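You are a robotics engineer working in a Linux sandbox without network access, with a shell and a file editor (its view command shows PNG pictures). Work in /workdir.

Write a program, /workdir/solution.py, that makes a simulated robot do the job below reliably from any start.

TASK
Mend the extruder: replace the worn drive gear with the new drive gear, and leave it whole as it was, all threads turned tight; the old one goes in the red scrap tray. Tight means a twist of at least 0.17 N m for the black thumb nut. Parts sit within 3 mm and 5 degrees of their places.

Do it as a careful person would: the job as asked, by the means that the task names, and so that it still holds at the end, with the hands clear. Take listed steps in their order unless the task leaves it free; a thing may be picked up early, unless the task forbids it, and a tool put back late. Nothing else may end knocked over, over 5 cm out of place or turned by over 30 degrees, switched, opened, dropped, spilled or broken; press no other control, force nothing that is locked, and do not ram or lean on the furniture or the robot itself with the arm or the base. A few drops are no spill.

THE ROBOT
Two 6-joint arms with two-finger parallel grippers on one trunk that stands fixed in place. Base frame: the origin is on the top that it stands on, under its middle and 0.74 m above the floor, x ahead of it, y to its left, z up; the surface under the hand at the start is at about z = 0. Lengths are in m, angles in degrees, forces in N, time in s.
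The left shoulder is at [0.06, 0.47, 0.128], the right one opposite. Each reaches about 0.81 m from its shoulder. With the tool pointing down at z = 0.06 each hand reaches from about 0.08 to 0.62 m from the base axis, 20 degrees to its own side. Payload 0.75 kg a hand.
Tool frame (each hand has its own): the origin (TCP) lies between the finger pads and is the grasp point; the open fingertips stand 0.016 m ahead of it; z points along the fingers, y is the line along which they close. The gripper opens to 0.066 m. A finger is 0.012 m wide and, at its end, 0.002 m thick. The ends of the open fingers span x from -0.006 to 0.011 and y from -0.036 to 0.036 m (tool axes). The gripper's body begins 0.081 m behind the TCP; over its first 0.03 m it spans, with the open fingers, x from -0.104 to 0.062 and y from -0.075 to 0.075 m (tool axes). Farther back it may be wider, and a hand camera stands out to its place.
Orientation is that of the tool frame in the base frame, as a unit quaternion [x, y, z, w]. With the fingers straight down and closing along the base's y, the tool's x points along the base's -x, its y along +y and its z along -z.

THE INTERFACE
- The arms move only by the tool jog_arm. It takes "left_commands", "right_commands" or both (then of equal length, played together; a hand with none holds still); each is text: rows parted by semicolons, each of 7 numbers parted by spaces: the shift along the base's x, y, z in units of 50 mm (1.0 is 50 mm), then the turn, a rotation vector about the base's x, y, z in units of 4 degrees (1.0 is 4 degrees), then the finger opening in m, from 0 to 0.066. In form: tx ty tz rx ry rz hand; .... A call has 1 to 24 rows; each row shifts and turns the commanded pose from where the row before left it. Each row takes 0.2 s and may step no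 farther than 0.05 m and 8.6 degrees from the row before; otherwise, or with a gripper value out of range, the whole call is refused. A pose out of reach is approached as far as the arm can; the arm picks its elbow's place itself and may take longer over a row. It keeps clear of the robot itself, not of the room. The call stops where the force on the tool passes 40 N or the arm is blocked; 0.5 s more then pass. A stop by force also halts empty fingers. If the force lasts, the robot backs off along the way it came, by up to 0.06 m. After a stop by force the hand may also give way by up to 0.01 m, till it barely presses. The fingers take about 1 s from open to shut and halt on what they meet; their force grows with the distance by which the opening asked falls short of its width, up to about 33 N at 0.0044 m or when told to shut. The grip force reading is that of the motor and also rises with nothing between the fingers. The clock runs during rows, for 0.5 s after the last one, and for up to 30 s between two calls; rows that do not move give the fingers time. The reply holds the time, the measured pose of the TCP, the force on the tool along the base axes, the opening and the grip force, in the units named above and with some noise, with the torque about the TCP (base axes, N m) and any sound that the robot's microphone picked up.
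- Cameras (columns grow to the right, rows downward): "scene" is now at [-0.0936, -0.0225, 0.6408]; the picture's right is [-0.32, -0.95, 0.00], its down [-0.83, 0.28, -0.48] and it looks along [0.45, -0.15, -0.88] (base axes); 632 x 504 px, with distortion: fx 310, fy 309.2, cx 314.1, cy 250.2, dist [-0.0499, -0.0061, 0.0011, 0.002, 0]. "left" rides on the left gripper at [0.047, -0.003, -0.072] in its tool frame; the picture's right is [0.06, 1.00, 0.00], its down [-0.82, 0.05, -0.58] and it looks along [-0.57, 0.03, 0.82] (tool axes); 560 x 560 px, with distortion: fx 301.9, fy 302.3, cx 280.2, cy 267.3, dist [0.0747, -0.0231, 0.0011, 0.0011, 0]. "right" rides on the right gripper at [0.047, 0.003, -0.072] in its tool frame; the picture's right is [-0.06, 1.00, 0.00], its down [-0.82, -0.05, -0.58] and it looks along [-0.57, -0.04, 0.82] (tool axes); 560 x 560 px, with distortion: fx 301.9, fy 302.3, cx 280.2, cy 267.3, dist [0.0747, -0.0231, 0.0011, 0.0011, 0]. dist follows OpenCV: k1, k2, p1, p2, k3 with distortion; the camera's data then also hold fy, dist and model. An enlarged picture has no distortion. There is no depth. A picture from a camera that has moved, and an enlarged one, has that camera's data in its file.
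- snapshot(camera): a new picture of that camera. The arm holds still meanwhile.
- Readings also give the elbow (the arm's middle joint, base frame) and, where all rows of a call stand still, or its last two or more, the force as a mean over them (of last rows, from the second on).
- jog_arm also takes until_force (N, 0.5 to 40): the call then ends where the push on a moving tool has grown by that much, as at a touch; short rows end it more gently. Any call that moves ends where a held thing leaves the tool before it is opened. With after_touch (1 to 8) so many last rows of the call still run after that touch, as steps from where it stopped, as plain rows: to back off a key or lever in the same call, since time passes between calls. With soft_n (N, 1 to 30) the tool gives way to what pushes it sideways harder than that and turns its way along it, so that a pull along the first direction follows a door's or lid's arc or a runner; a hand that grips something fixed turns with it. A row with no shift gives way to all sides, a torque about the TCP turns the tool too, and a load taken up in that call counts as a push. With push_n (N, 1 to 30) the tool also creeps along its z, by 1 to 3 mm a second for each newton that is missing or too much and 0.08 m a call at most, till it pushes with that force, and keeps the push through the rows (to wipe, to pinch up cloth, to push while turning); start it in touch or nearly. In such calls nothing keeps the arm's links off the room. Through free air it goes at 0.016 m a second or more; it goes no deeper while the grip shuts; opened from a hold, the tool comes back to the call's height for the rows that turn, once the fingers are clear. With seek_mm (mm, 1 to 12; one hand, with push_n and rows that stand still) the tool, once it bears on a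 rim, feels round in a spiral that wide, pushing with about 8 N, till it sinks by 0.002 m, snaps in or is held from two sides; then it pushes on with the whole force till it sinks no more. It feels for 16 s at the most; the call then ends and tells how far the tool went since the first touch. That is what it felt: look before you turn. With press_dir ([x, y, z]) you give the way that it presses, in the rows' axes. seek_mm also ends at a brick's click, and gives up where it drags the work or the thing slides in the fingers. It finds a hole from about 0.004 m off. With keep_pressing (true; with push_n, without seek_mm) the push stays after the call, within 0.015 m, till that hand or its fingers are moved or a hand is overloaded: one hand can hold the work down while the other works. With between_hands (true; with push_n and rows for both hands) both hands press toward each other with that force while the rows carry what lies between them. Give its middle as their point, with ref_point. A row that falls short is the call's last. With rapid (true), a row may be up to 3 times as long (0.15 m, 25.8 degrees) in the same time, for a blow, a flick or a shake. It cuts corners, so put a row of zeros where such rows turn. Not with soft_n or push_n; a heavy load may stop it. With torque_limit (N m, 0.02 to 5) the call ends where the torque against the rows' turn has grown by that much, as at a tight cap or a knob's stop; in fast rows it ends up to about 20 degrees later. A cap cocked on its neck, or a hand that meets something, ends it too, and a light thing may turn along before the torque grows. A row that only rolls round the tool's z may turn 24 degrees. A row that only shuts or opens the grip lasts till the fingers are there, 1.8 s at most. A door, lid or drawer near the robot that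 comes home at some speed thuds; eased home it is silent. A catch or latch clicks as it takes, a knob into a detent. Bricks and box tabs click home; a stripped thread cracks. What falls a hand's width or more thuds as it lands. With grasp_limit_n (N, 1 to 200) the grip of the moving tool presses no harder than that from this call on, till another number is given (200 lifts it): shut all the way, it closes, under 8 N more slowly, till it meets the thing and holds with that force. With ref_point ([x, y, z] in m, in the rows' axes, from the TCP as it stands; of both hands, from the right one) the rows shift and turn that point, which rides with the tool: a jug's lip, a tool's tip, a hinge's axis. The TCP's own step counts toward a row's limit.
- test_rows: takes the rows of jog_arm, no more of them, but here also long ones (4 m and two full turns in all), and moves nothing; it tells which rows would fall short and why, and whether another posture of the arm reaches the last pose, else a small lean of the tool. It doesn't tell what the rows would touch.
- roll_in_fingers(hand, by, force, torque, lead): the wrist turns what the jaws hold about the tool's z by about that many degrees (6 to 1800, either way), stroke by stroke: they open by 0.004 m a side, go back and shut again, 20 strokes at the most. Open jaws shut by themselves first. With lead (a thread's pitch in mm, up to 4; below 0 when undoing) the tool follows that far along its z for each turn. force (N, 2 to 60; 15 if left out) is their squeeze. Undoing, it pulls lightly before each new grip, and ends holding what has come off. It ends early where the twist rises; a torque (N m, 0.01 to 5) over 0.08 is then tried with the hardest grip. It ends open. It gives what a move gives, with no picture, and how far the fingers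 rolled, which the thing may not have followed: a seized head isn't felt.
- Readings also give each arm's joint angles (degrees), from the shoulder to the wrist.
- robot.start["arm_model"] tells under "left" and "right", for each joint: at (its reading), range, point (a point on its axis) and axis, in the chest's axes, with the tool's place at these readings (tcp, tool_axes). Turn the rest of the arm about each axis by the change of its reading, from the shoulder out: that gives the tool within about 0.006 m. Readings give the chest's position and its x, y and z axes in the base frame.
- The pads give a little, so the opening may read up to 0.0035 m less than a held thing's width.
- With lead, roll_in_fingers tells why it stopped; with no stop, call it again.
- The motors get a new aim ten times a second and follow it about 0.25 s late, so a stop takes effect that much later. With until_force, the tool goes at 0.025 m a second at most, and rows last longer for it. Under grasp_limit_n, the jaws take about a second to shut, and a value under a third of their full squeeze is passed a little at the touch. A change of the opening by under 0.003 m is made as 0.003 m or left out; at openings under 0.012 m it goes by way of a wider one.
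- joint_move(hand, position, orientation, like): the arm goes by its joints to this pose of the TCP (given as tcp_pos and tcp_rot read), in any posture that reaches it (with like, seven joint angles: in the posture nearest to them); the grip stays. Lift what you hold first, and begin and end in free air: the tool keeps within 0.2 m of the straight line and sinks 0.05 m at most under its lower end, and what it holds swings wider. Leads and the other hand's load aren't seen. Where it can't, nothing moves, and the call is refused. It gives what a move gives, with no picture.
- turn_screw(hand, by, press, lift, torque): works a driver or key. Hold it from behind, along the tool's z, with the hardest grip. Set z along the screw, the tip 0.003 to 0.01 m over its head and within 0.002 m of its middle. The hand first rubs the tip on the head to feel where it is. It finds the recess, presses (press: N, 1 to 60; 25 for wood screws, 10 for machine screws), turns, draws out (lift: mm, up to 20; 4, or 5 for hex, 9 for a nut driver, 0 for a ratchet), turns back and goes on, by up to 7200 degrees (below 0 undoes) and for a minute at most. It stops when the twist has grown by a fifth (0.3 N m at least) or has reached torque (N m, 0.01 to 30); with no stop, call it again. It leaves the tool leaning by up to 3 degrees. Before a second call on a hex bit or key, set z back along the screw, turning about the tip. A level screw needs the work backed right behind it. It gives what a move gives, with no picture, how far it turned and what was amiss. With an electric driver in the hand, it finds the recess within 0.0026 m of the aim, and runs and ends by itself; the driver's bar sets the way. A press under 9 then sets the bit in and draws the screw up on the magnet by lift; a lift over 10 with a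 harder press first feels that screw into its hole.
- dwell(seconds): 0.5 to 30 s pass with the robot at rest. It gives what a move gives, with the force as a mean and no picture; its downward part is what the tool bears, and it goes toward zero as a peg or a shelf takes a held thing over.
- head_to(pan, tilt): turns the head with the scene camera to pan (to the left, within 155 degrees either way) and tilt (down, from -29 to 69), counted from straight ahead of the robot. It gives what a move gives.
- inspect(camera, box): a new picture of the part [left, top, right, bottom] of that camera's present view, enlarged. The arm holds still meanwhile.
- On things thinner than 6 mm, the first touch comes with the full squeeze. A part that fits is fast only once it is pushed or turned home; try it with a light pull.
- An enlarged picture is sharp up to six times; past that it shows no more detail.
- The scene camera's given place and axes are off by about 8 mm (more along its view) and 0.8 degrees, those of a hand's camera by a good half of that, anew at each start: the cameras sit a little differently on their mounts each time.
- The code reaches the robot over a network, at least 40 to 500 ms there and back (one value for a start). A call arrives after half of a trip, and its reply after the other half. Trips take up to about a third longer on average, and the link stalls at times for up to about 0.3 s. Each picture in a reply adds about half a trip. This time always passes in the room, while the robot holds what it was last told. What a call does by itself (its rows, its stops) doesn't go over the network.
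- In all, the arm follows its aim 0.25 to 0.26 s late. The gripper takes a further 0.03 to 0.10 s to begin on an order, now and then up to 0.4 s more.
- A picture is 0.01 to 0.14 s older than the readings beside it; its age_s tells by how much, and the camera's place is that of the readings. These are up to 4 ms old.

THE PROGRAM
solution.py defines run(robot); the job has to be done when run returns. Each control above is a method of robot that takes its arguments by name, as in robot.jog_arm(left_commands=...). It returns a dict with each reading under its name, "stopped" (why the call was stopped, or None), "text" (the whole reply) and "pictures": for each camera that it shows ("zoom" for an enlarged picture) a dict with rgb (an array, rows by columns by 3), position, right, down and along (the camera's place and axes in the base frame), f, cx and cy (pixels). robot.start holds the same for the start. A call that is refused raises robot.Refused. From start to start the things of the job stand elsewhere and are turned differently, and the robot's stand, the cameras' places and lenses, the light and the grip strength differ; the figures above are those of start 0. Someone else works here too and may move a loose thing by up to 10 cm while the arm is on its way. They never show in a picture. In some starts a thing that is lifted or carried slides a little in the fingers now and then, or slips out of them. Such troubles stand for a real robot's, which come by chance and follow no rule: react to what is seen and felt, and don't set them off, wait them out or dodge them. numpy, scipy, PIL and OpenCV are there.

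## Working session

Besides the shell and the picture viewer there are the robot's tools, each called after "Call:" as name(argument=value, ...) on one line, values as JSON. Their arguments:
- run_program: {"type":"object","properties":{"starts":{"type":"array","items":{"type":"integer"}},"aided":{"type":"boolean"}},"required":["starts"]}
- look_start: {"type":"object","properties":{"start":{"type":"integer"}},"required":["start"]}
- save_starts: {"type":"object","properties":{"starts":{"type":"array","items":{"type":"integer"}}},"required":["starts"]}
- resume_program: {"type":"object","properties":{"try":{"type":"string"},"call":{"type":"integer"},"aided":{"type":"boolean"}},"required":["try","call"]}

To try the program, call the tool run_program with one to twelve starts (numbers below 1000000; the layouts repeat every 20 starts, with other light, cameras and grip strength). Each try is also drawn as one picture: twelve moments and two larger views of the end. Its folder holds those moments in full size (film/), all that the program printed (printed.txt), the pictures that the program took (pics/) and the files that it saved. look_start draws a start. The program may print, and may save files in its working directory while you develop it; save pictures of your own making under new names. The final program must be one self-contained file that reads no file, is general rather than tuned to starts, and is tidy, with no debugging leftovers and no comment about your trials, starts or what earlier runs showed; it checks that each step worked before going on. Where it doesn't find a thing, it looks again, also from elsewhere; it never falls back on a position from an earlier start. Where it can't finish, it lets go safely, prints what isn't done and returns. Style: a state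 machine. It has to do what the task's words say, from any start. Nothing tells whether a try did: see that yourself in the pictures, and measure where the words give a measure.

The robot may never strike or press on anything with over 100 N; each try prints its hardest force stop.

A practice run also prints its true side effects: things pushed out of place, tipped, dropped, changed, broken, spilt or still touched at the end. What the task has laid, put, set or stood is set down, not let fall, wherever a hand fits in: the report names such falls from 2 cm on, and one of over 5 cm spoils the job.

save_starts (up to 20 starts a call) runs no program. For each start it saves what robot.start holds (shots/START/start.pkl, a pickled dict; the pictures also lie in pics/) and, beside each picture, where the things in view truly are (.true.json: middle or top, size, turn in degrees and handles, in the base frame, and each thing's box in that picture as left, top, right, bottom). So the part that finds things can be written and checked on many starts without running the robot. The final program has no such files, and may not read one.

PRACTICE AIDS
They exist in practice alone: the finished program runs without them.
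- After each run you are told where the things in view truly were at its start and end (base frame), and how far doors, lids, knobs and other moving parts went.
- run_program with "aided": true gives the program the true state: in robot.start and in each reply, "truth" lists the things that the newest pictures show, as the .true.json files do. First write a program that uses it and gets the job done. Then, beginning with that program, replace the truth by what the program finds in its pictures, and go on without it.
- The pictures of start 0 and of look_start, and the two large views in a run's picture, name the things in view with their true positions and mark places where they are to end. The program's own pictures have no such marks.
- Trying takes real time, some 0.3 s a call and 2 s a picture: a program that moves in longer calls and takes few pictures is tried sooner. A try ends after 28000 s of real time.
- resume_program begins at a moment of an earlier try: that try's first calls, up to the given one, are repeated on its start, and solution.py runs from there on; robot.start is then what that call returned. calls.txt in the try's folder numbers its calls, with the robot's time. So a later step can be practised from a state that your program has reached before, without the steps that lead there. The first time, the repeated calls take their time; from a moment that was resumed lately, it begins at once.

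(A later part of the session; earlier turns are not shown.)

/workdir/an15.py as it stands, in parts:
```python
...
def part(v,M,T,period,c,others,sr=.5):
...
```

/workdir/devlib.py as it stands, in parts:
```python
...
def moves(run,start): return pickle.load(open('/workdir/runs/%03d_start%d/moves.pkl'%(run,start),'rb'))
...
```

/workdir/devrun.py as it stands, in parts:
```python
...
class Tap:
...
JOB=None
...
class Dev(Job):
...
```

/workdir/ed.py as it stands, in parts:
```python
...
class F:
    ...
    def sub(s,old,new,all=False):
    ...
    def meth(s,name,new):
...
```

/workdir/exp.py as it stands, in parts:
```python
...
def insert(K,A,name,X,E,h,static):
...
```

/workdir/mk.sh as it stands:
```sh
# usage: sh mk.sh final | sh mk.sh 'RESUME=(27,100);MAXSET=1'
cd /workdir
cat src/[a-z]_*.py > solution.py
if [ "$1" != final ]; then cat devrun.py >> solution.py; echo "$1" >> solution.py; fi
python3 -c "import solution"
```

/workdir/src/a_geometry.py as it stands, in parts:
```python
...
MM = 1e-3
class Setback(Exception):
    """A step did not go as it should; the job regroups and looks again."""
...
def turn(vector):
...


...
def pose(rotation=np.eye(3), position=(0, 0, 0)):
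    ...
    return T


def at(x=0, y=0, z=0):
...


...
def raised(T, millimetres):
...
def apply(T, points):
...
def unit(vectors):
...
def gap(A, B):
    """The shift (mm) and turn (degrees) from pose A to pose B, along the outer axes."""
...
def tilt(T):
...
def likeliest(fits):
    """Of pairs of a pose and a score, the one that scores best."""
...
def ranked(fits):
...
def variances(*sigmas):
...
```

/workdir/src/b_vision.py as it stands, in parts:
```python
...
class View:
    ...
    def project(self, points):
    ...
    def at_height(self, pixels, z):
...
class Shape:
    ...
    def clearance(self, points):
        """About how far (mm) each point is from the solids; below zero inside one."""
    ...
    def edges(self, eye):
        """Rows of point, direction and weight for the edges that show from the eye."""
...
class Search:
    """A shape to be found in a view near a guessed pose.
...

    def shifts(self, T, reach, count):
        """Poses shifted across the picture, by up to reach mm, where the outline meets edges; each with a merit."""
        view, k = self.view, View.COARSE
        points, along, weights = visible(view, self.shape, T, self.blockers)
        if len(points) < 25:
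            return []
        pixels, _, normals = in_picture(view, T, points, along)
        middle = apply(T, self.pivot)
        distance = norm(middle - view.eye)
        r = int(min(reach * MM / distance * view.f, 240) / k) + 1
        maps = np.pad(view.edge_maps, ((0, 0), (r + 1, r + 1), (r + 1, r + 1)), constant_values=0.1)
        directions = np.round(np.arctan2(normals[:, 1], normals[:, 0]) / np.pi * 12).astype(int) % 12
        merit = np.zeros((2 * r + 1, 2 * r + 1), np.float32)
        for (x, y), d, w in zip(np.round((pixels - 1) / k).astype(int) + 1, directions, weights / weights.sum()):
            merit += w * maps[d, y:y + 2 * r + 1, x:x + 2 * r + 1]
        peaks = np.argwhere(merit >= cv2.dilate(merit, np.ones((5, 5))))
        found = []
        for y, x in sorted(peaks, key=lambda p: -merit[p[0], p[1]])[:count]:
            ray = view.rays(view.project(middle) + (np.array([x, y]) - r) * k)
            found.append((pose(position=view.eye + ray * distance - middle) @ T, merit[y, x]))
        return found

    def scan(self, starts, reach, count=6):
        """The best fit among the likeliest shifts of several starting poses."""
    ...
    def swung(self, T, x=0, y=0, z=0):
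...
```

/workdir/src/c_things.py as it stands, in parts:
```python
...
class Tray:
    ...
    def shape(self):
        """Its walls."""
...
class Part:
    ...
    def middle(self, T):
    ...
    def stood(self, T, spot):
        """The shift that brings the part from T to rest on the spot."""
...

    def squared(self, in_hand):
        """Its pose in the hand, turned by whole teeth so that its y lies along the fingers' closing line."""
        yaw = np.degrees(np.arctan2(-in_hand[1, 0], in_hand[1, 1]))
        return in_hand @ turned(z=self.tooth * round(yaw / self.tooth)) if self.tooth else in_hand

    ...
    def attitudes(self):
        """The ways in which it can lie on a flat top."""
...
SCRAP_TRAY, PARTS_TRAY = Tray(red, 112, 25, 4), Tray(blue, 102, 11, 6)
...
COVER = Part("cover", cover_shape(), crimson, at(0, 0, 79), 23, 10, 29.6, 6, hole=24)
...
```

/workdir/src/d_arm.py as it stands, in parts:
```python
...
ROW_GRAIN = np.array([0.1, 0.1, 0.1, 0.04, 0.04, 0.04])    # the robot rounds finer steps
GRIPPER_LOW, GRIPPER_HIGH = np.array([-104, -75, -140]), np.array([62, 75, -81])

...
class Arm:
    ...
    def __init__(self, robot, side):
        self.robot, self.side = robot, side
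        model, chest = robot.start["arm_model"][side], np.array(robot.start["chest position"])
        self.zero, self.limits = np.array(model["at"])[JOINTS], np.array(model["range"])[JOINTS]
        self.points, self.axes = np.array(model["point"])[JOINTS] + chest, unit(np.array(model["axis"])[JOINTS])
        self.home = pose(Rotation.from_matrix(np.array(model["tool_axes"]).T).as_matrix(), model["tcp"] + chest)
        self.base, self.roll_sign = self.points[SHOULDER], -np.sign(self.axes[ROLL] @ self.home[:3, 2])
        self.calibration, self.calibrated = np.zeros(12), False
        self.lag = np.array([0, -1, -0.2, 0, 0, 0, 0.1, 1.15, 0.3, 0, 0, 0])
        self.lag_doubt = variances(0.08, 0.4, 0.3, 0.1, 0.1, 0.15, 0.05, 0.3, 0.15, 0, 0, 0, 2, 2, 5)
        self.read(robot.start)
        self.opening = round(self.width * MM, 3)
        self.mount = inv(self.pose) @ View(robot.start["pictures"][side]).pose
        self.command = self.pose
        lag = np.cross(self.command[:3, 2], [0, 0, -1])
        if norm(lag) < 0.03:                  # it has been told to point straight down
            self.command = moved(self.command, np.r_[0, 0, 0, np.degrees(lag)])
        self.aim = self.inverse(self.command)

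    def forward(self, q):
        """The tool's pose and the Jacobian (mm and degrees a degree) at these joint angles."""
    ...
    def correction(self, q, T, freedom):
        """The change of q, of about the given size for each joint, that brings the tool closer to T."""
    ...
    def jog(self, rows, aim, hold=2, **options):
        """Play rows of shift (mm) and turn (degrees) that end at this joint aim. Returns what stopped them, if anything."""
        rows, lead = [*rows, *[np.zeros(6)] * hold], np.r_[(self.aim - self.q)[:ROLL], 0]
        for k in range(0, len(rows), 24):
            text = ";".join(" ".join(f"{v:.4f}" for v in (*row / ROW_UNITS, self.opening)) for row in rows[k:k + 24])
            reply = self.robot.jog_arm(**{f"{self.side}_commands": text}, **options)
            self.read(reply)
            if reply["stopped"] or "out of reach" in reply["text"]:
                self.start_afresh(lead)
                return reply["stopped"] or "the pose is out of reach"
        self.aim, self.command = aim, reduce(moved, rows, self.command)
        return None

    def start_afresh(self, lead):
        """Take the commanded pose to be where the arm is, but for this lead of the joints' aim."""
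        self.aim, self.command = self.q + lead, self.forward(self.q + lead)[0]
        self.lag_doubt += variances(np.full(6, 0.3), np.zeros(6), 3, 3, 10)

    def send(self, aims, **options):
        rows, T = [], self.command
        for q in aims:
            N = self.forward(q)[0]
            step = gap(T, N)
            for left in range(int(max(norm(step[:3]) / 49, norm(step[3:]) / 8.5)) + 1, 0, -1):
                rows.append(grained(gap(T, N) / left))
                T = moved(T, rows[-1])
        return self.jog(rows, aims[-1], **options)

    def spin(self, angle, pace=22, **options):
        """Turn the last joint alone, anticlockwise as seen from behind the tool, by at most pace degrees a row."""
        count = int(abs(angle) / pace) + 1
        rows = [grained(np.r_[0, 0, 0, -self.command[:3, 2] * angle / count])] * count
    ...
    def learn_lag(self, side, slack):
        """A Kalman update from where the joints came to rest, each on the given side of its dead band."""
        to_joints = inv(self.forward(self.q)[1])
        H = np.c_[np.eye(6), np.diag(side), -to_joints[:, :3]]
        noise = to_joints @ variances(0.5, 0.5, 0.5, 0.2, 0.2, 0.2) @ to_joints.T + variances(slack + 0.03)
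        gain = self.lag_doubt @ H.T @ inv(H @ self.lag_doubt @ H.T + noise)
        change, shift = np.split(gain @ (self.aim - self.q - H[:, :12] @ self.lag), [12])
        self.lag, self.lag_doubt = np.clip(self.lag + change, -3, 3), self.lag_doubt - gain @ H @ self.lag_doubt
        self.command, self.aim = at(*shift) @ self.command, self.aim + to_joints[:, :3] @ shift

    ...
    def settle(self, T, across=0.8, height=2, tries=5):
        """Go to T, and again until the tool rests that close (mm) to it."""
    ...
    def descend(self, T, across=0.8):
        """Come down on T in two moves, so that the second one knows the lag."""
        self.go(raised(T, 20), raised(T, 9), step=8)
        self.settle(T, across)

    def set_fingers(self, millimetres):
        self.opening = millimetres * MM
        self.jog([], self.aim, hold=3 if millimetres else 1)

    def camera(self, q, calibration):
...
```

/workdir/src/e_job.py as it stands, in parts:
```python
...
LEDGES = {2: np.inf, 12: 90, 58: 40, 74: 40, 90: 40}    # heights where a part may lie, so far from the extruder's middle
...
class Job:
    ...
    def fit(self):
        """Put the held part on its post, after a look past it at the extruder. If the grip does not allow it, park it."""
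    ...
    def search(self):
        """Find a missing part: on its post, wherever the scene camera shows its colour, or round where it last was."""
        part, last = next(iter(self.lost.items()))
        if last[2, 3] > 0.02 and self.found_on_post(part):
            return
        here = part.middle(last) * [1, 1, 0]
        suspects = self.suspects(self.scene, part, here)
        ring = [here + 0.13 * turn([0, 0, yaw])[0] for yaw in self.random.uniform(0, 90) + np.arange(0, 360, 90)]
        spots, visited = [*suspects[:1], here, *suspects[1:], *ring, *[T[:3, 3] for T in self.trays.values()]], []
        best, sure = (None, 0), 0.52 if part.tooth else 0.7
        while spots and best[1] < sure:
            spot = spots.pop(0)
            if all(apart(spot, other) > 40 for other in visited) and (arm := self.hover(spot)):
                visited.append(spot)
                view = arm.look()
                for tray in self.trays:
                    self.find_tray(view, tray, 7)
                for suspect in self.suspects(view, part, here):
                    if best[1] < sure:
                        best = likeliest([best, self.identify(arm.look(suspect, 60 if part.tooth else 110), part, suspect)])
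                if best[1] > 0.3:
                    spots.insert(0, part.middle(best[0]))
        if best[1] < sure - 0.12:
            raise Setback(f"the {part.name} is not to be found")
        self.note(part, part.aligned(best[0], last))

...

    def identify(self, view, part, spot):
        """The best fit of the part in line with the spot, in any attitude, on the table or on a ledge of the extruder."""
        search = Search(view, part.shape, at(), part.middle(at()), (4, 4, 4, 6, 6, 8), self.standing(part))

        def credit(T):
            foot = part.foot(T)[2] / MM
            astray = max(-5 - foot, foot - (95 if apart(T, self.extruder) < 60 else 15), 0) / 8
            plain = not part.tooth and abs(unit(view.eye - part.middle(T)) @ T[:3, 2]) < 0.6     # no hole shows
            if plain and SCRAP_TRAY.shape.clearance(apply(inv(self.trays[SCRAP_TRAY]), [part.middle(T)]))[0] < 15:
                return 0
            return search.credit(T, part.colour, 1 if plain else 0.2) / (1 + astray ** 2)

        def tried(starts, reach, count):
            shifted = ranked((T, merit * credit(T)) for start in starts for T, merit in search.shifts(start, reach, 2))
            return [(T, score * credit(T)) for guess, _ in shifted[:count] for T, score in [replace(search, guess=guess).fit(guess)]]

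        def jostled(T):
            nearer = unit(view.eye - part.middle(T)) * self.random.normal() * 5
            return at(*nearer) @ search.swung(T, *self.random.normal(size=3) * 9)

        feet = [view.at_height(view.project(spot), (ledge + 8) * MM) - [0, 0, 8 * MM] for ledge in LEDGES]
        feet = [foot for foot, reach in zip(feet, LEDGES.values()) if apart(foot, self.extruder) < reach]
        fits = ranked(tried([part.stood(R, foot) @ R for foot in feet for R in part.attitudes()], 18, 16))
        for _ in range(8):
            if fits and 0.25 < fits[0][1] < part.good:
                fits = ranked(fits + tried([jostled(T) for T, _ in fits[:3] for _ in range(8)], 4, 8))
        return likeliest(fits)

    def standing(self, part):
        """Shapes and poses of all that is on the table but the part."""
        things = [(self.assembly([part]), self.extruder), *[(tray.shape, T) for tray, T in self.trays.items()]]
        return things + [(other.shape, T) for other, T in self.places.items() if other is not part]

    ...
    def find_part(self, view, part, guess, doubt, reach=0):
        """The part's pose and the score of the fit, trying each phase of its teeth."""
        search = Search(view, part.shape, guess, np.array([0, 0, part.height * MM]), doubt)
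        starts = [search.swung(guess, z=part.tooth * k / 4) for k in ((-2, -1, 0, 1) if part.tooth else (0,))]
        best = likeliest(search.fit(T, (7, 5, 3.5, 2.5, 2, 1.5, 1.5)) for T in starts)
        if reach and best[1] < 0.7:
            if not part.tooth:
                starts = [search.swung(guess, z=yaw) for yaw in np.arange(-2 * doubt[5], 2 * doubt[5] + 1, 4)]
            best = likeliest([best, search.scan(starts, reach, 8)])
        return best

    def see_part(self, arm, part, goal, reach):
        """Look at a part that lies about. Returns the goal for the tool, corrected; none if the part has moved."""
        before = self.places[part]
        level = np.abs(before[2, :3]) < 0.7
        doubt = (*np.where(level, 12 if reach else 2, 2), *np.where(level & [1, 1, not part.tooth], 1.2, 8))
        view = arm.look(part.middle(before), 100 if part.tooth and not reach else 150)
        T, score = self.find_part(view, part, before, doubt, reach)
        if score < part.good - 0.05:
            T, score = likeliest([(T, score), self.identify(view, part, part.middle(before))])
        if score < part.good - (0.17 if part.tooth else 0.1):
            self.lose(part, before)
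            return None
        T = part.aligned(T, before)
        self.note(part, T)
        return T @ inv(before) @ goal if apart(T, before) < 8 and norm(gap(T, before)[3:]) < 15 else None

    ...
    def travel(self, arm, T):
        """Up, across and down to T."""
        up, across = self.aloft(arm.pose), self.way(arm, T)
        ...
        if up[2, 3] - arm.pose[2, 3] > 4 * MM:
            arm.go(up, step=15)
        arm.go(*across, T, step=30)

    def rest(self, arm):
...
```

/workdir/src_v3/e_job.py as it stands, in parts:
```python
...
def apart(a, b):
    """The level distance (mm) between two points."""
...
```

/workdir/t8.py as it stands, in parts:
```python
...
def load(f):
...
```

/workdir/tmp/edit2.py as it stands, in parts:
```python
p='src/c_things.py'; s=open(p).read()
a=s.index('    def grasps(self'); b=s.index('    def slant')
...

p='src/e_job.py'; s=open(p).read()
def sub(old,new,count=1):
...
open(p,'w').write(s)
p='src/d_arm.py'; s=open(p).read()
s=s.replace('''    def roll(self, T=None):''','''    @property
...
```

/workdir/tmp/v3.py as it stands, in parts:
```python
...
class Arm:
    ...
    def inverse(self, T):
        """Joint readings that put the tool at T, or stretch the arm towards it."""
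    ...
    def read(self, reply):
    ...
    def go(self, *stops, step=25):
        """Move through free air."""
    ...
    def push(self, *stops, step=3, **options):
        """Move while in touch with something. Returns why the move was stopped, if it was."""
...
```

```bash
cd /workdir; grep -n -B8 -A8 joint_move ctl.py; grep -m3 -A3 joint_move runs/012_start2/calls.txt | cut -c1-300; cat runs/012_start2/printed.txt | head -30
```

```text
73-        if learn and not r['stopped']:
74-            Ji=inv(s.fk(s.q)[1]);H=np.c_[np.eye(6),np.diag(way)]
75-            loose=np.where(np.abs(run)>.15,.03,w+.03)
76-            s.lag,s.cov=correct(s.lag,s.cov,H,s.aim-s.q-H@s.lag,Ji@spread(.5,.5,.5,.2,.2,.2)@Ji.T+spread(loose))
77-        return r
78-    def anchor(s):
79-        q=s.q+s.lag[:6];T=s.fk(q)[0]
80-        T=pose(Rot.from_quat(np.round(Rot.from_matrix(T[:3,:3]).as_quat(),3)).as_matrix(),np.round(T[:3,3],3))
81:        r=s.link.call('joint_move',hand=s.side,position=T[:3,3].tolist(),orientation=Rot.from_matrix(T[:3,:3]).as_quat().tolist(),like=np.insert(q,2,0).tolist())
82-        F,J=s.fk(q);s.aim=q+np.linalg.solve(J,gap(F,T));s.cmd=T
83-        return r
84-    def solve(s,T,q,still=False):
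85-        q=s.ik(T,q,still);q[5]=(q[5]+180)%360-180
86-        return q
87-    def path(s,stops,step=25,still=False):
88-        qs=[s.q];p=s.pose[:3,3]
89-        for T in stops:
1 0.8 s joint_move
2 1.7 s joint_move
3 5.0 s jog_arm
4 9.3 s jog_arm
5 11.3 s jog_arm
[ 0.45  0.73  3.37  0.32 -0.1  -0.22] [-0.01 -0.95 -0.62  0.02  0.01  0.03  0.08  1.21  0.36  0.05  0.08  0.18]
[-0.48 -0.39  2.03] [-0.08 -0.11  2.13] [ 0.09 -0.13  0.25  0.14 -0.23 -0.22]
[-0.24 -0.09 -2.34] [-0.29 -0.11  1.77] [-0.39 -0.45 -0.94  0.2  -0.15  0.05]
[ 0.01 -0.07 -6.19] [-0.51 -0.34  6.82] [-0.5  -0.31  3.63  0.49 -0.33  0.11]
[-1.38  0.66  2.18] [-1.47  0.15 -1.76] [-0.79  0.38  0.46  0.14  0.12 -0.08]
[-1.54  0.78  0.84] [-1.03  0.62 -4.05] [-0.54  0.92  3.85  0.41 -0.26 -0.07]
[ 0.13  0.61 -2.42] [-0.18  0.98  2.06] [-0.1   0.87 -0.21  0.15 -0.01 -0.04]
[  0.21   0.   -13.24] [ 0.38  0.49 -0.92] [ 0.01  0.11  3.56  0.21 -0.14  0.14]
[-0.13  0.06  7.24] [-0.83 -0.07  1.73] [-0.7  -0.19  4.92  0.48 -0.21  0.06]
[-1.17 -0.04  3.05] [-0.65  0.09  1.94] [-0.44  0.49  1.98  0.25 -0.2   0.03]
[-0.72  0.51 -0.06] [-0.26  0.55  1.15] [-0.22  0.62  1.54  0.13 -0.12  0.03]
[-0.48  0.02  0.19] [-0.33  0.39 -0.12] [-0.68  0.05 -1.82 -0.13  0.21 -0.01]
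[-0.15  0.52 -0.64] [-0.1   0.53  0.07] [ 0.04  0.   -0.66 -0.2   0.01 -0.24]
[-0.91 -0.05 -0.56] [-0.33  0.58  1.96] [-0.61  0.31  0.52 -0.02  0.08 -0.05]
[-0.34  0.08 -2.54] [-0.43  0.5  -3.37] [-0.11 -0.22  0.98 -0.05  0.01 -0.03]
[ 0.11 -1.34 -0.34  0.06 -0.09  0.15  0.13  1.06  0.41  0.05  0.09  0.16]
```

```bash
cd /workdir; ls runs/012_start2 runs/013_start1 | head -30; grep -c joint_move runs/0[01]*/calls.txt; grep -rn anchor ctl.py ctl_old.py job0.py exp*.py | head; grep -rh -A3 'joint_move' runs/013_start1/*.txt | head -20 | cut -c1-300
```

```text
runs/012_start2:
calls.txt
film
film.png
log.pkl
pics
printed.txt
solution.py

runs/013_start1:
arms.pkl
calls.txt
film
film.png
log.pkl
pics
printed.txt
solution.py
runs/002_start0/calls.txt:0
runs/003_start0/calls.txt:0
runs/004_start1/calls.txt:0
runs/006_start2/calls.txt:2
runs/007_start2/calls.txt:1
runs/008_start2/calls.txt:1
runs/009_start2/calls.txt:1
runs/010_start2/calls.txt:1
runs/011_start2/calls.txt:1
runs/012_start2/calls.txt:2
runs/013_start1/calls.txt:2
runs/014_start1/calls.txt:2
runs/015_start1/calls.txt:2
runs/016_start1/calls.txt:2
runs/017_start1/calls.txt:2
runs/018_start1/calls.txt:2
runs/019_start1/calls.txt:2
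ctl.py:78:    def anchor(s):
ctl_old.py:69:    def anchor(s,T=None):
1 0.9 s joint_move
2 1.7 s joint_move
3 5.2 s jog_arm
4 5.4 s inspect
5 9.2 s jog_arm
```

```bash
cd /workdir; cat > tmp/x1.py <<'E'

def run(robot):
    global TAP,JOB
    TAP=Tap(robot);JOB=j=Dev(TAP);a=j.left
    def lead(tag): print(tag,'lead',(a.aim-a.q),'lag',a.lag[:9])
    def anchor():
        T=a.command
        r=TAP.joint_move(hand=a.side,position=T[:3,3].tolist(),orientation=Rotation.from_matrix(T[:3,:3]).as_quat().tolist(),like=np.insert(a.aim,2,0).tolist())
        a.read(r);print('  ',[l for l in r['text'].split('\n') if not l.startswith(('left','right','chest','head'))])
    R=pose(turn([0,180,0]),[.28,.34,.2])
    def updown(tag):
        for z in (20,0,20,0):
            a.go(raised(R,z));lead(tag+' z%d'%z)
    a.go(R);updown('first')
    anchor();lead('anchored');updown('after anchor')
    TAP.jog_arm(left_commands='0.12 0.12 -0.2 0.2 0 0 0.066;0 0 0 0 0 0 0.066');anchor();lead('anchored 2');updown('after hidden shift and anchor')
    a.command=at(0,0,30)@a.command;a.aim=a.inverse(a.command);anchor();lead('anchored up');updown('after up')
    T=pose(turn([0,180,0]),[.2,.25,.02]);a.go(raised(T,30));a.go(T);lead('low')
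    print(a.push(raised(T,-40)));lead('stopped');a.start_afresh(0*a.q)
    for z in (30,10,30,10):
        a.push(raised(T,z));lead('zero lead z%d'%z)
    anchor()
    for z in (30,10,30,10):
        a.push(raised(T,z));lead('anchored z%d'%z)
E
sh mk.sh "$(cat tmp/x1.py)"
```

```text
(no output)
```

Call:
run_program(starts=[21], aided=true)

```text
start 21: the program ran to its end; ended at 66 s after 33 calls; force stops 1, the hardest at 56 N; side effects: none; picture: runs/048_start21/film.png
truly, at the start (base frame, m): extruder middle [0.238, 0.0, 0.051], turned -96.0 degrees; new drive gear middle [0.234, 0.17, 0.016], turned -86.0 degrees; extruder cover middle [0.238, 0.0, 0.084], turned -96.0 degrees; black thumb nut middle [0.236, -0.024, 0.096], turned -96.0 degrees; scrap top [0.24, -0.185, 0.004], turned -105.0 degrees; extruder leaflet middle [0.476, -0.072, 0.133], turned -90.0 degrees; blue parts tray middle [0.234, 0.17, 0.006], turned -86.0 degrees; red scrap tray middle [0.24, -0.185, 0.013], turned -105.0 degrees; teal refill coil middle [0.45, 0.42, 0.018], turned -172.0 degrees
truly, at the end (base frame, m): extruder middle [0.238, 0.0, 0.051], turned -96.0 degrees; new drive gear middle [0.235, 0.166, 0.016], turned -85.0 degrees; extruder cover middle [0.238, 0.0, 0.084], turned -96.0 degrees; black thumb nut middle [0.236, -0.024, 0.096], turned -96.0 degrees; scrap top [0.24, -0.185, 0.004], turned -105.0 degrees; blue parts tray middle [0.235, 0.165, 0.006], turned -84.0 degrees; extruder leaflet middle [0.476, -0.072, 0.133], turned -90.0 degrees; red scrap tray middle [0.24, -0.185, 0.013], turned -105.0 degrees; teal refill coil middle [0.45, 0.42, 0.018], turned -172.0 degrees
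er hidden shift and anchor z20 lead [ 0.21 -1.47 -0.79  0.13 -0.02  0.19] lag [ 0.06 -0.71 -0.35 -0.06 -0.07  0.1   0.11  0.73  0.4 ]
after hidden shift and anchor z0 lead [ 0.23 -0.7   0.23  0.08 -0.48  0.12] lag [ 0.07 -0.72 -0.35 -0.03 -0.15  0.11  0.12  0.73  0.4 ]
after hidden shift and anchor z20 lead [-0.06 -1.31 -1.02  0.17  0.21 -0.07] lag [ 0.06 -0.74 -0.4  -0.01 -0.08  0.11  0.11  0.73  0.4 ]
after hidden shift and anchor z0 lead [-0.17 -0.7   0.26  0.22 -0.31  0.04] lag [ 0.06 -0.75 -0.33  0.03 -0.11  0.12  0.11  0.74  0.41]
   ['t: 27.2']
anchored up lead [-0.15 -0.92 -0.92  0.22  0.24  0.14] lag [ 0.06 -0.75 -0.33  0.03 -0.11  0.12  0.11  0.74  0.41]
after up z20 lead [-0.12 -0.77 -0.02  0.13 -0.08  0.15] lag [ 0.05 -0.75 -0.36  0.05 -0.12  0.14  0.11  0.73  0.41]
after up z0 lead [-0.1   0.3   0.09  0.16 -0.3  -0.04] lag [ 0.06 -0.52 -0.37  0.06 -0.16  0.11  0.11  0.8   0.41]
after up z20 lead [-0.06 -0.51 -0.88  0.01  0.01 -0.06] lag [ 0.06 -0.52 -0.38  0.05 -0.12  0.08  0.11  0.8   0.41]
after up z0 lead [ 0.   -0.51  0.27 -0.04 -0.46 -0.1 ] lag [ 0.05 -0.53 -0.34  0.03 -0.19  0.04  0.11  0.8   0.42]
low lead [ 0.17  0.22  0.49 -0.15 -0.82  0.13] lag [ 0.06 -0.51 -0.19 -0.04 -0.37  0.04  0.11  0.79  0.42]
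stopped in row 7 (left hand): the force on the tool passed its limit at 56 N (the readings are from after the stop); the commanded pose is now the measured one
stopped lead [ 0.17  0.22  0.49 -0.15 -0.82  0.  ] lag [ 0.06 -0.51 -0.19 -0.04 -0.37  0.04  0.11  0.79  0.42]
zero lead z30 lead [ 0.29 -1.17 -0.58 -0.48  0.41  0.77] lag [ 0.06 -0.51 -0.19 -0.04 -0.37  0.04  0.11  0.79  0.42]
zero lead z10 lead [ 0.12  0.62  0.32 -0.15  0.11  0.16] lag [ 0.06 -0.51 -0.19 -0.04 -0.37  0.04  0.11  0.79  0.42]
zero lead z30 lead [-0.03 -1.08 -0.63  0.01  0.39 -0.04] lag [ 0.06 -0.51 -0.19 -0.04 -0.37  0.04  0.11  0.79  0.42]
zero lead z10 lead [ 0.15  0.43  0.31 -0.19 -0.21  0.46] lag [ 0.06 -0.51 -0.19 -0.04 -0.37  0.04  0.11  0.79  0.42]
   ['t: 54.1', 'stops so far: 1, the hardest at 56 N']
anchored z30 lead [ 0.05 -1.58 -0.86  0.1   0.33  0.17] lag [ 0.06 -0.51 -0.19 -0.04 -0.37  0.04  0.11  0.79  0.42]
anchored z10 lead [-0.05  0.13  0.1   0.1   0.1  -0.04] lag [ 0.06 -0.51 -0.19 -0.04 -0.37  0.04  0.11  0.79  0.42]
anchored z30 lead [ 0.05 -1.5  -0.94  0.12  0.48  0.08] lag [ 0.06 -0.51 -0.19 -0.04 -0.37  0.04  0.11  0.79  0.42]
anchored z10 lead [-0.14  0.23  0.07  0.12 -0.12 -0.24] lag [ 0.06 -0.51 -0.19 -0.04 -0.37  0.04  0.11  0.79  0.42]
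```

```bash
cd /workdir; head -16 runs/048_start21/printed.txt | cut -c1-200; grep -rn -i 'joint_move\|anchor' src_v1/*.py | head
```

```text
first z20 lead [ 0.36  0.79 -0.91 -0.4   0.32  0.23] lag [ 0.03 -0.07 -0.26 -0.19 -0.06  0.01  0.12  0.66  0.39]
first z0 lead [ 0.15 -0.09  0.41 -0.46 -0.52  0.05] lag [ 0.02 -0.16 -0.28 -0.26 -0.11  0.01  0.1   0.67  0.4 ]
first z20 lead [ 0.06 -0.15 -0.48 -0.46 -0.02  0.11] lag [ 0.01 -0.17 -0.21 -0.3  -0.06  0.01  0.1   0.64  0.35]
first z0 lead [ 0.1  -0.19  0.72 -0.38 -0.38  0.03] lag [ 0.01 -0.18 -0.06 -0.32 -0.06  0.01  0.1   0.67  0.41]
   ['t: 10.8']
anchored lead [ 0.08 -0.17  0.05 -0.38 -0.07  0.02] lag [ 0.01 -0.18 -0.06 -0.32 -0.06  0.01  0.1   0.67  0.41]
after anchor z20 lead [-0.12 -0.22 -0.9  -0.19  0.24  0.02] lag [ 0.01 -0.18 -0.16 -0.29 -0.04  0.02  0.1   0.69  0.44]
after anchor z0 lead [-0.1  -0.16 -0.04 -0.04 -0.11  0.05] lag [ 0.02 -0.19 -0.3  -0.24 -0.09  0.05  0.09  0.67  0.4 ]
after anchor z20 lead [-0.15 -0.19 -0.68  0.04  0.09 -0.02] lag [ 0.01 -0.19 -0.26 -0.19 -0.03  0.07  0.09  0.66  0.39]
after anchor z0 lead [-0.29 -0.16  0.29  0.22 -0.42 -0.09] lag [ 0.02 -0.18 -0.27 -0.12 -0.11  0.08  0.09  0.66  0.39]
   ['t: 19.6']
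anchored 2 lead [ 0.33 -1.09 -0.84  0.06  0.26  0.41] lag [ 0.02 -0.18 -0.27 -0.12 -0.11  0.08  0.09  0.66  0.39]
after hidden shift and anchor z20 lead [ 0.21 -1.47 -0.79  0.13 -0.02  0.19] lag [ 0.06 -0.71 -0.35 -0.06 -0.07  0.1   0.11  0.73  0.4 ]
after hidden shift and anchor z0 lead [ 0.23 -0.7   0.23  0.08 -0.48  0.12] lag [ 0.07 -0.72 -0.35 -0.03 -0.15  0.11  0.12  0.73  0.4 ]
after hidden shift and anchor z20 lead [-0.06 -1.31 -1.02  0.17  0.21 -0.07] lag [ 0.06 -0.74 -0.4  -0.01 -0.08  0.11  0.11  0.73  0.4 ]
after hidden shift and anchor z0 lead [-0.17 -0.7   0.26  0.22 -0.31  0.04] lag [ 0.06 -0.75 -0.33  0.03 -0.11  0.12  0.11  0.74  0.41]
```

```bash
cd /workdir; python3 - <<'E'
import pickle,glob,numpy as np
np.set_printoptions(precision=2,suppress=True,linewidth=200)
A=[]
for f in sorted(glob.glob('runs/04[2-5]_*/moves.pkl')):
    M=pickle.load(open(f,'rb'))
    st=[m['n'] for m in M if m['stopped']]
    L=np.array([m['lag'] for m in M]);A.append(L)
    print(f[5:16],len(L),st[:4],'min',L.min(0)[:6],'max',L.max(0)[:6],L[:,7].min().round(2),L[:,7].max().round(2))
A=np.vstack(A);print(np.percentile(A,[0.2,1,50,99,99.8],axis=0)[:,:9])
E
```

```text
042_start12 82 [] min [-2.27 -3.   -0.14 -1.32 -3.   -0.11] max [3.   3.   3.   3.   1.54 3.  ] 0.88 1.16
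043_start12 143 [] min [-1.08 -2.   -1.47 -1.38 -1.65 -1.17] max [0.4  0.13 1.05 1.6  2.06 1.25] 0.99 1.06
044_start12 60 [] min [-0.78 -1.29 -1.36 -0.98 -0.23 -1.23] max [ 0.35 -0.29 -0.59  1.56  0.98  0.88] 1.04 1.05
045_start0/ 206 [] min [-0.28 -2.07 -1.01 -0.46 -1.26 -0.45] max [ 0.16 -0.08  0.65  0.67  0.64  0.8 ] 1.05 1.3
045_start13 243 [] min [-0.3  -2.22 -1.09 -0.69 -1.13 -0.58] max [ 0.3  -0.45  0.83  0.92  0.82  0.75] 1.09 1.32
045_start14 238 [] min [-0.32 -2.01 -0.96 -0.5  -1.19 -0.42] max [ 0.45 -0.22  0.35  0.68  0.63  1.08] 0.86 1.19
045_start15 262 [] min [-0.28 -2.1  -1.14 -0.49 -1.54 -0.55] max [ 0.32 -0.06  0.8   0.66  0.94  0.93] 0.73 1.36
045_start16 235 [] min [-0.31 -1.72 -1.09 -0.75 -1.34 -0.45] max [ 0.36 -0.23  0.41  0.84  0.63  1.09] 1.02 1.25
045_start17 222 [] min [-0.4  -2.11 -0.85 -0.47 -1.43 -0.44] max [ 0.3  -0.13  0.55  0.47  0.45  0.68] 0.89 1.25
045_start18 291 [235] min [-1.01 -1.88 -1.05 -0.47 -0.98 -0.76] max [ 0.41 -0.25  0.44  0.54  0.84  1.09] 0.99 1.2
045_start19 259 [] min [-0.28 -1.97 -0.77 -0.78 -0.77 -0.83] max [ 0.5  -0.11  0.19  0.98  0.61  0.51] 0.99 1.35
[[-1.12 -3.   -1.36 -1.31 -3.   -1.15  0.02  0.77  0.1 ]
 [-0.88 -2.32 -1.14 -1.16 -3.   -1.08  0.05  0.79  0.1 ]
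 [ 0.01 -1.09 -0.22  0.   -0.17  0.03  0.12  1.08  0.25]
 [ 1.23  2.28  3.    1.95  1.24  3.    0.29  1.31  0.35]
 [ 3.    3.    3.    3.    1.75  3.    0.29  1.33  0.41]]
```

```bash
cd /workdir; cat runs/045_*/log.txt runs/04[34]_*/log.txt | grep ' settle ' | sed 's/.*\[//;s/\]//' | python3 -c "
import sys,numpy as np
A=np.array([list(map(float,l.split())) for l in sys.stdin]);print(len(A),np.sort(A[:,2])[:8],np.sort(A[:,2])[-8:],np.sort(np.hypot(A[:,0],A[:,1]))[-10:])"
```

```text
305 [-3.89 -2.47 -2.31 -2.15 -2.13 -2.13 -2.06 -2.02] [1.65 1.68 1.74 1.8  1.82 1.86 1.86 2.21] [1.02415819 1.05475116 1.05702412 1.06526992 1.11503363 1.16481758
 1.18595953 1.48660687 1.80543624 6.37490392]
```

```bash
cd /workdir; python3 - <<'E'
from ed import F
with F('src/d_arm.py') as f:
    f.sub('''GRIPPER_LOW, GRIPPER_HIGH =''','''LAG = np.array([0, -1, -0.2, 0, 0, 0, 0.1, 1.15, 0.3, 0, 0, 0])    # the joints' usual biases, then their dead bands
LAG_SPREAD = (0.08, 0.4, 0.3, 0.1, 0.1, 0.15, 0.05, 0.3, 0.15, 0, 0, 0)
GRIPPER_LOW, GRIPPER_HIGH =''')
    f.sub('''        self.lag = np.array([0, -1, -0.2, 0, 0, 0, 0.1, 1.15, 0.3, 0, 0, 0])
        self.lag_doubt = variances(0.08, 0.4, 0.3, 0.1, 0.1, 0.15, 0.05, 0.3, 0.15, 0, 0, 0, 2, 2, 5)
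''','''        self.lag, self.lag_doubt, self.adrift = LAG, variances(LAG_SPREAD, 2, 2, 5), False
''')
    f.sub('''                self.start_afresh(lead)
''','''                self.start_afresh(LAG[:6] if "force" in (reply["stopped"] or "") else lead)
''')
    f.sub('''        self.lag_doubt += variances(np.full(6, 0.3), np.zeros(6), 3, 3, 10)
''','''        self.lag_doubt += variances(np.full(6, 0.3), np.zeros(6), 3, 3, 10)
        self.adrift = True

    def anchor(self):
        """In free air after a stop: name a pose outright, so that the commanded one is known again."""
        if self.adrift:
            self.adrift, aim = False, self.q + LAG[:6]
            T = self.forward(aim)[0]
            position, quaternion = T[:3, 3].round(3), Rotation.from_matrix(T[:3, :3]).as_quat().round(3)
            self.read(self.robot.joint_move(hand=self.side, position=position.tolist(), orientation=quaternion.tolist(),
                                            like=np.insert(aim, 2, 0).tolist()))
            self.command = pose(Rotation.from_quat(quaternion).as_matrix(), position)
            self.aim = aim + self.correction(aim, self.command, np.full(6, 2.0))
            self.lag, self.lag_doubt = LAG, variances(LAG_SPREAD, 0.5, 0.5, 0.5)
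''')
    f.sub('''        self.lag, self.lag_doubt = np.clip(self.lag + change, -3, 3), self.lag_doubt - gain @ H @ self.lag_doubt
''','''        self.lag = np.clip(self.lag + change, LAG - 1.5, LAG + 1.5)
        self.lag_doubt = self.lag_doubt - gain @ H @ self.lag_doubt
''')
    f.sub('''        self.go(raised(T, 20), raised(T, 9), step=8)
        self.settle(T, across)
''','''        self.go(raised(T, 20), raised(T, 9), step=8)
        self.settle(T, across, tries=3)
        if gap(T, self.pose)[2] > 4.5:
            self.adrift = True
            raise Setback(f"something is in the way of the {self.side} hand")
        self.settle(T, across, tries=2)
''')
with F('src/c_things.py') as f:
    f.sub('''    def squared(self, in_hand):''','''    def lookalikes(self, T):
        """The poses one hole along from T, which explain many of the same edges."""
        return [T @ at(x) for x in (-self.hole, self.hole) if x]

    def squared(self, in_hand):''')
with F('src/b_vision.py') as f:
    f.sub('''    def shifts(self, T, reach, count):''','''    def fit_anew(self, guess):
        return replace(self, guess=guess).fit(guess)

    def shifts(self, T, reach, count):''')
with F('src/e_job.py') as f:
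    f.meth('identify','''
    def identify(self, view, part, spot):
        """The best fit of the part in line with the spot, in any attitude, on the table or on a ledge of the extruder."""
        search = Search(view, part.shape, at(), part.middle(at()), (4, 4, 4, 6, 6, 8), self.standing(part))

        def tried(starts, reach, count):
            shifted = [(T, merit * self.credit(search, part, T)) for start in starts for T, merit in search.shifts(start, reach, 2)]
            fits = [search.fit_anew(T) for T, _ in ranked(shifted)[:count]]
            fits += [search.fit_anew(other) for T, _ in ranked(fits)[:2] for other in part.lookalikes(T)]
            return [(T, score * self.credit(search, part, T)) for T, score in fits]

        def jostled(T):
            nearer = unit(view.eye - part.middle(T)) * self.random.normal() * 5
            return at(*nearer) @ search.swung(T, *self.random.normal(size=3) * 9)

        feet = [view.at_height(view.project(spot), (ledge + 8) * MM) - [0, 0, 8 * MM] for ledge in LEDGES]
        feet = [foot for foot, reach in zip(feet, LEDGES.values()) if apart(foot, self.extruder) < reach]
        fits = ranked(tried([part.stood(R, foot) @ R for foot in feet for R in part.attitudes()], 18, 16))
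        for _ in range(8):
            if fits and 0.25 < fits[0][1] < part.good:
                fits = ranked(fits + tried([jostled(T) for T, _ in fits[:3] for _ in range(8)], 4, 8))
        return likeliest(fits)

    def credit(self, search, part, T):
        """From 0 to 1: how far to trust a fit of the part, by its colour and by whether anything could bear it there."""
        foot = part.foot(T)[2] / MM
        astray = max(-5 - foot, foot - (95 if apart(T, self.extruder) < 60 else 15), 0) / 8
        plain = part is COVER and abs(unit(search.view.eye - part.middle(T)) @ T[:3, 2]) < 0.6     # no hole shows
        if plain and SCRAP_TRAY.shape.clearance(apply(inv(self.trays[SCRAP_TRAY]), [part.middle(T)]))[0] < 15:
            return 0
        return search.credit(T, part.colour, 1 if plain else 0.2) / (1 + astray ** 2)
''')
    f.sub('''            best = likeliest([best, search.scan(starts, reach, 8)])
        return best
''','''            best = likeliest([best, search.scan(starts, reach, 8)])
        other = likeliest(search.fit_anew(T) for T in part.lookalikes(best[0]))
        return other if other[1] > max(best[1] + 0.05, part.good) else best
''')
    f.sub('''        T, score = self.find_part(view, part, before, doubt, reach)
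        if score < part.good - 0.05:
''','''        T, score = self.find_part(view, part, before, doubt, reach)
        if part is COVER and tilt(T) > 20:
            score *= self.credit(Search(view, part.shape, T, part.middle(at()), doubt), part, T)
        if score < part.good - 0.05:
''')
    f.sub('''            arm.go(up, step=15)
        arm.go(*across''','''            arm.go(up, step=15)
        arm.anchor()
        arm.go(*across''')
E
sed -i "s/if not hasattr(JOB,'trays').*/for a in JOB.arms: a.adrift=getattr(a,'adrift',False)/" devrun.py
sh mk.sh 'MAXSET=8;RESUME=(46,21,344)'; OMP_NUM_THREADS=1 python3 t18.py 047_start21/id_0397 047_start21/id_0400 046_start21/id_0594 046_start30/id_0274
```

```text
(no output)
```

View /workdir/tmp/m.png

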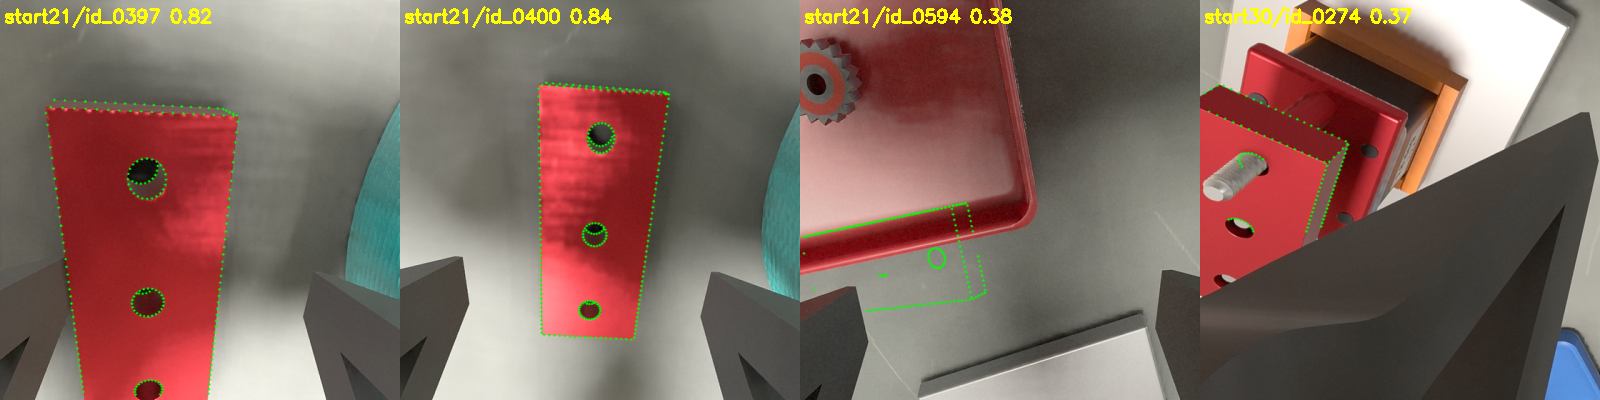

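Call:
resume_program(try="046_start21", call=344, aided=true)

```text
start 21: the program ran to its end; ended at 5368 s after 1909 calls; force stops 1, the hardest at 40 N; side effects: none; picture: runs/049_start21/film.png
truly, at the start (base frame, m): extruder middle [0.238, 0.0, 0.051], turned -96.0 degrees; new drive gear middle [0.234, 0.17, 0.016], turned -86.0 degrees; extruder cover middle [0.238, 0.0, 0.084], turned -96.0 degrees; black thumb nut middle [0.236, -0.024, 0.096], turned -96.0 degrees; scrap top [0.24, -0.185, 0.004], turned -105.0 degrees; extruder leaflet middle [0.476, -0.072, 0.133], turned -90.0 degrees; blue parts tray middle [0.234, 0.17, 0.006], turned -86.0 degrees; red scrap tray middle [0.24, -0.185, 0.013], turned -105.0 degrees; teal refill coil middle [0.45, 0.42, 0.018], turned -172.0 degrees
truly, at the end (base frame, m): extruder middle [0.24, -0.005, 0.051], turned -100.0 degrees; new drive gear middle [0.24, -0.005, 0.068], turned 160.0 degrees; extruder cover middle [0.24, -0.005, 0.084], turned -102.0 degrees; black thumb nut middle [0.236, -0.028, 0.096], turned 85.0 degrees; worn drive gear middle [0.241, -0.183, 0.014], turned -110.0 degrees; scrap top [0.24, -0.185, 0.004], turned -105.0 degrees; red scrap tray middle [0.24, -0.185, 0.013], turned -105.0 degrees; blue parts tray middle [0.236, 0.17, 0.006], turned -86.0 degrees; teal refill coil middle [0.45, 0.42, 0.018], turned -172.0 degrees; extruder leaflet middle [0.484, -0.075, 0.133], turned -91.0 degrees
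344 survey
350 search
355 pick_up
363 fit
363 park
374 pick_up
383 fit
383 park
393 pick_up
402 fit
436 pick_up
449 fit
467 tighten
  twist on the nut: 0.06 N m
  the nut does not get tight
1096 regroup
1098 survey
1104 tighten
  the nut does not get tight
1678 regroup
1680 survey
1685 tighten
  the nut does not get tight
2249 regroup
2251 withdraw
not done: the nut is not tight
calls 2253 pics 225 cpu 428
```

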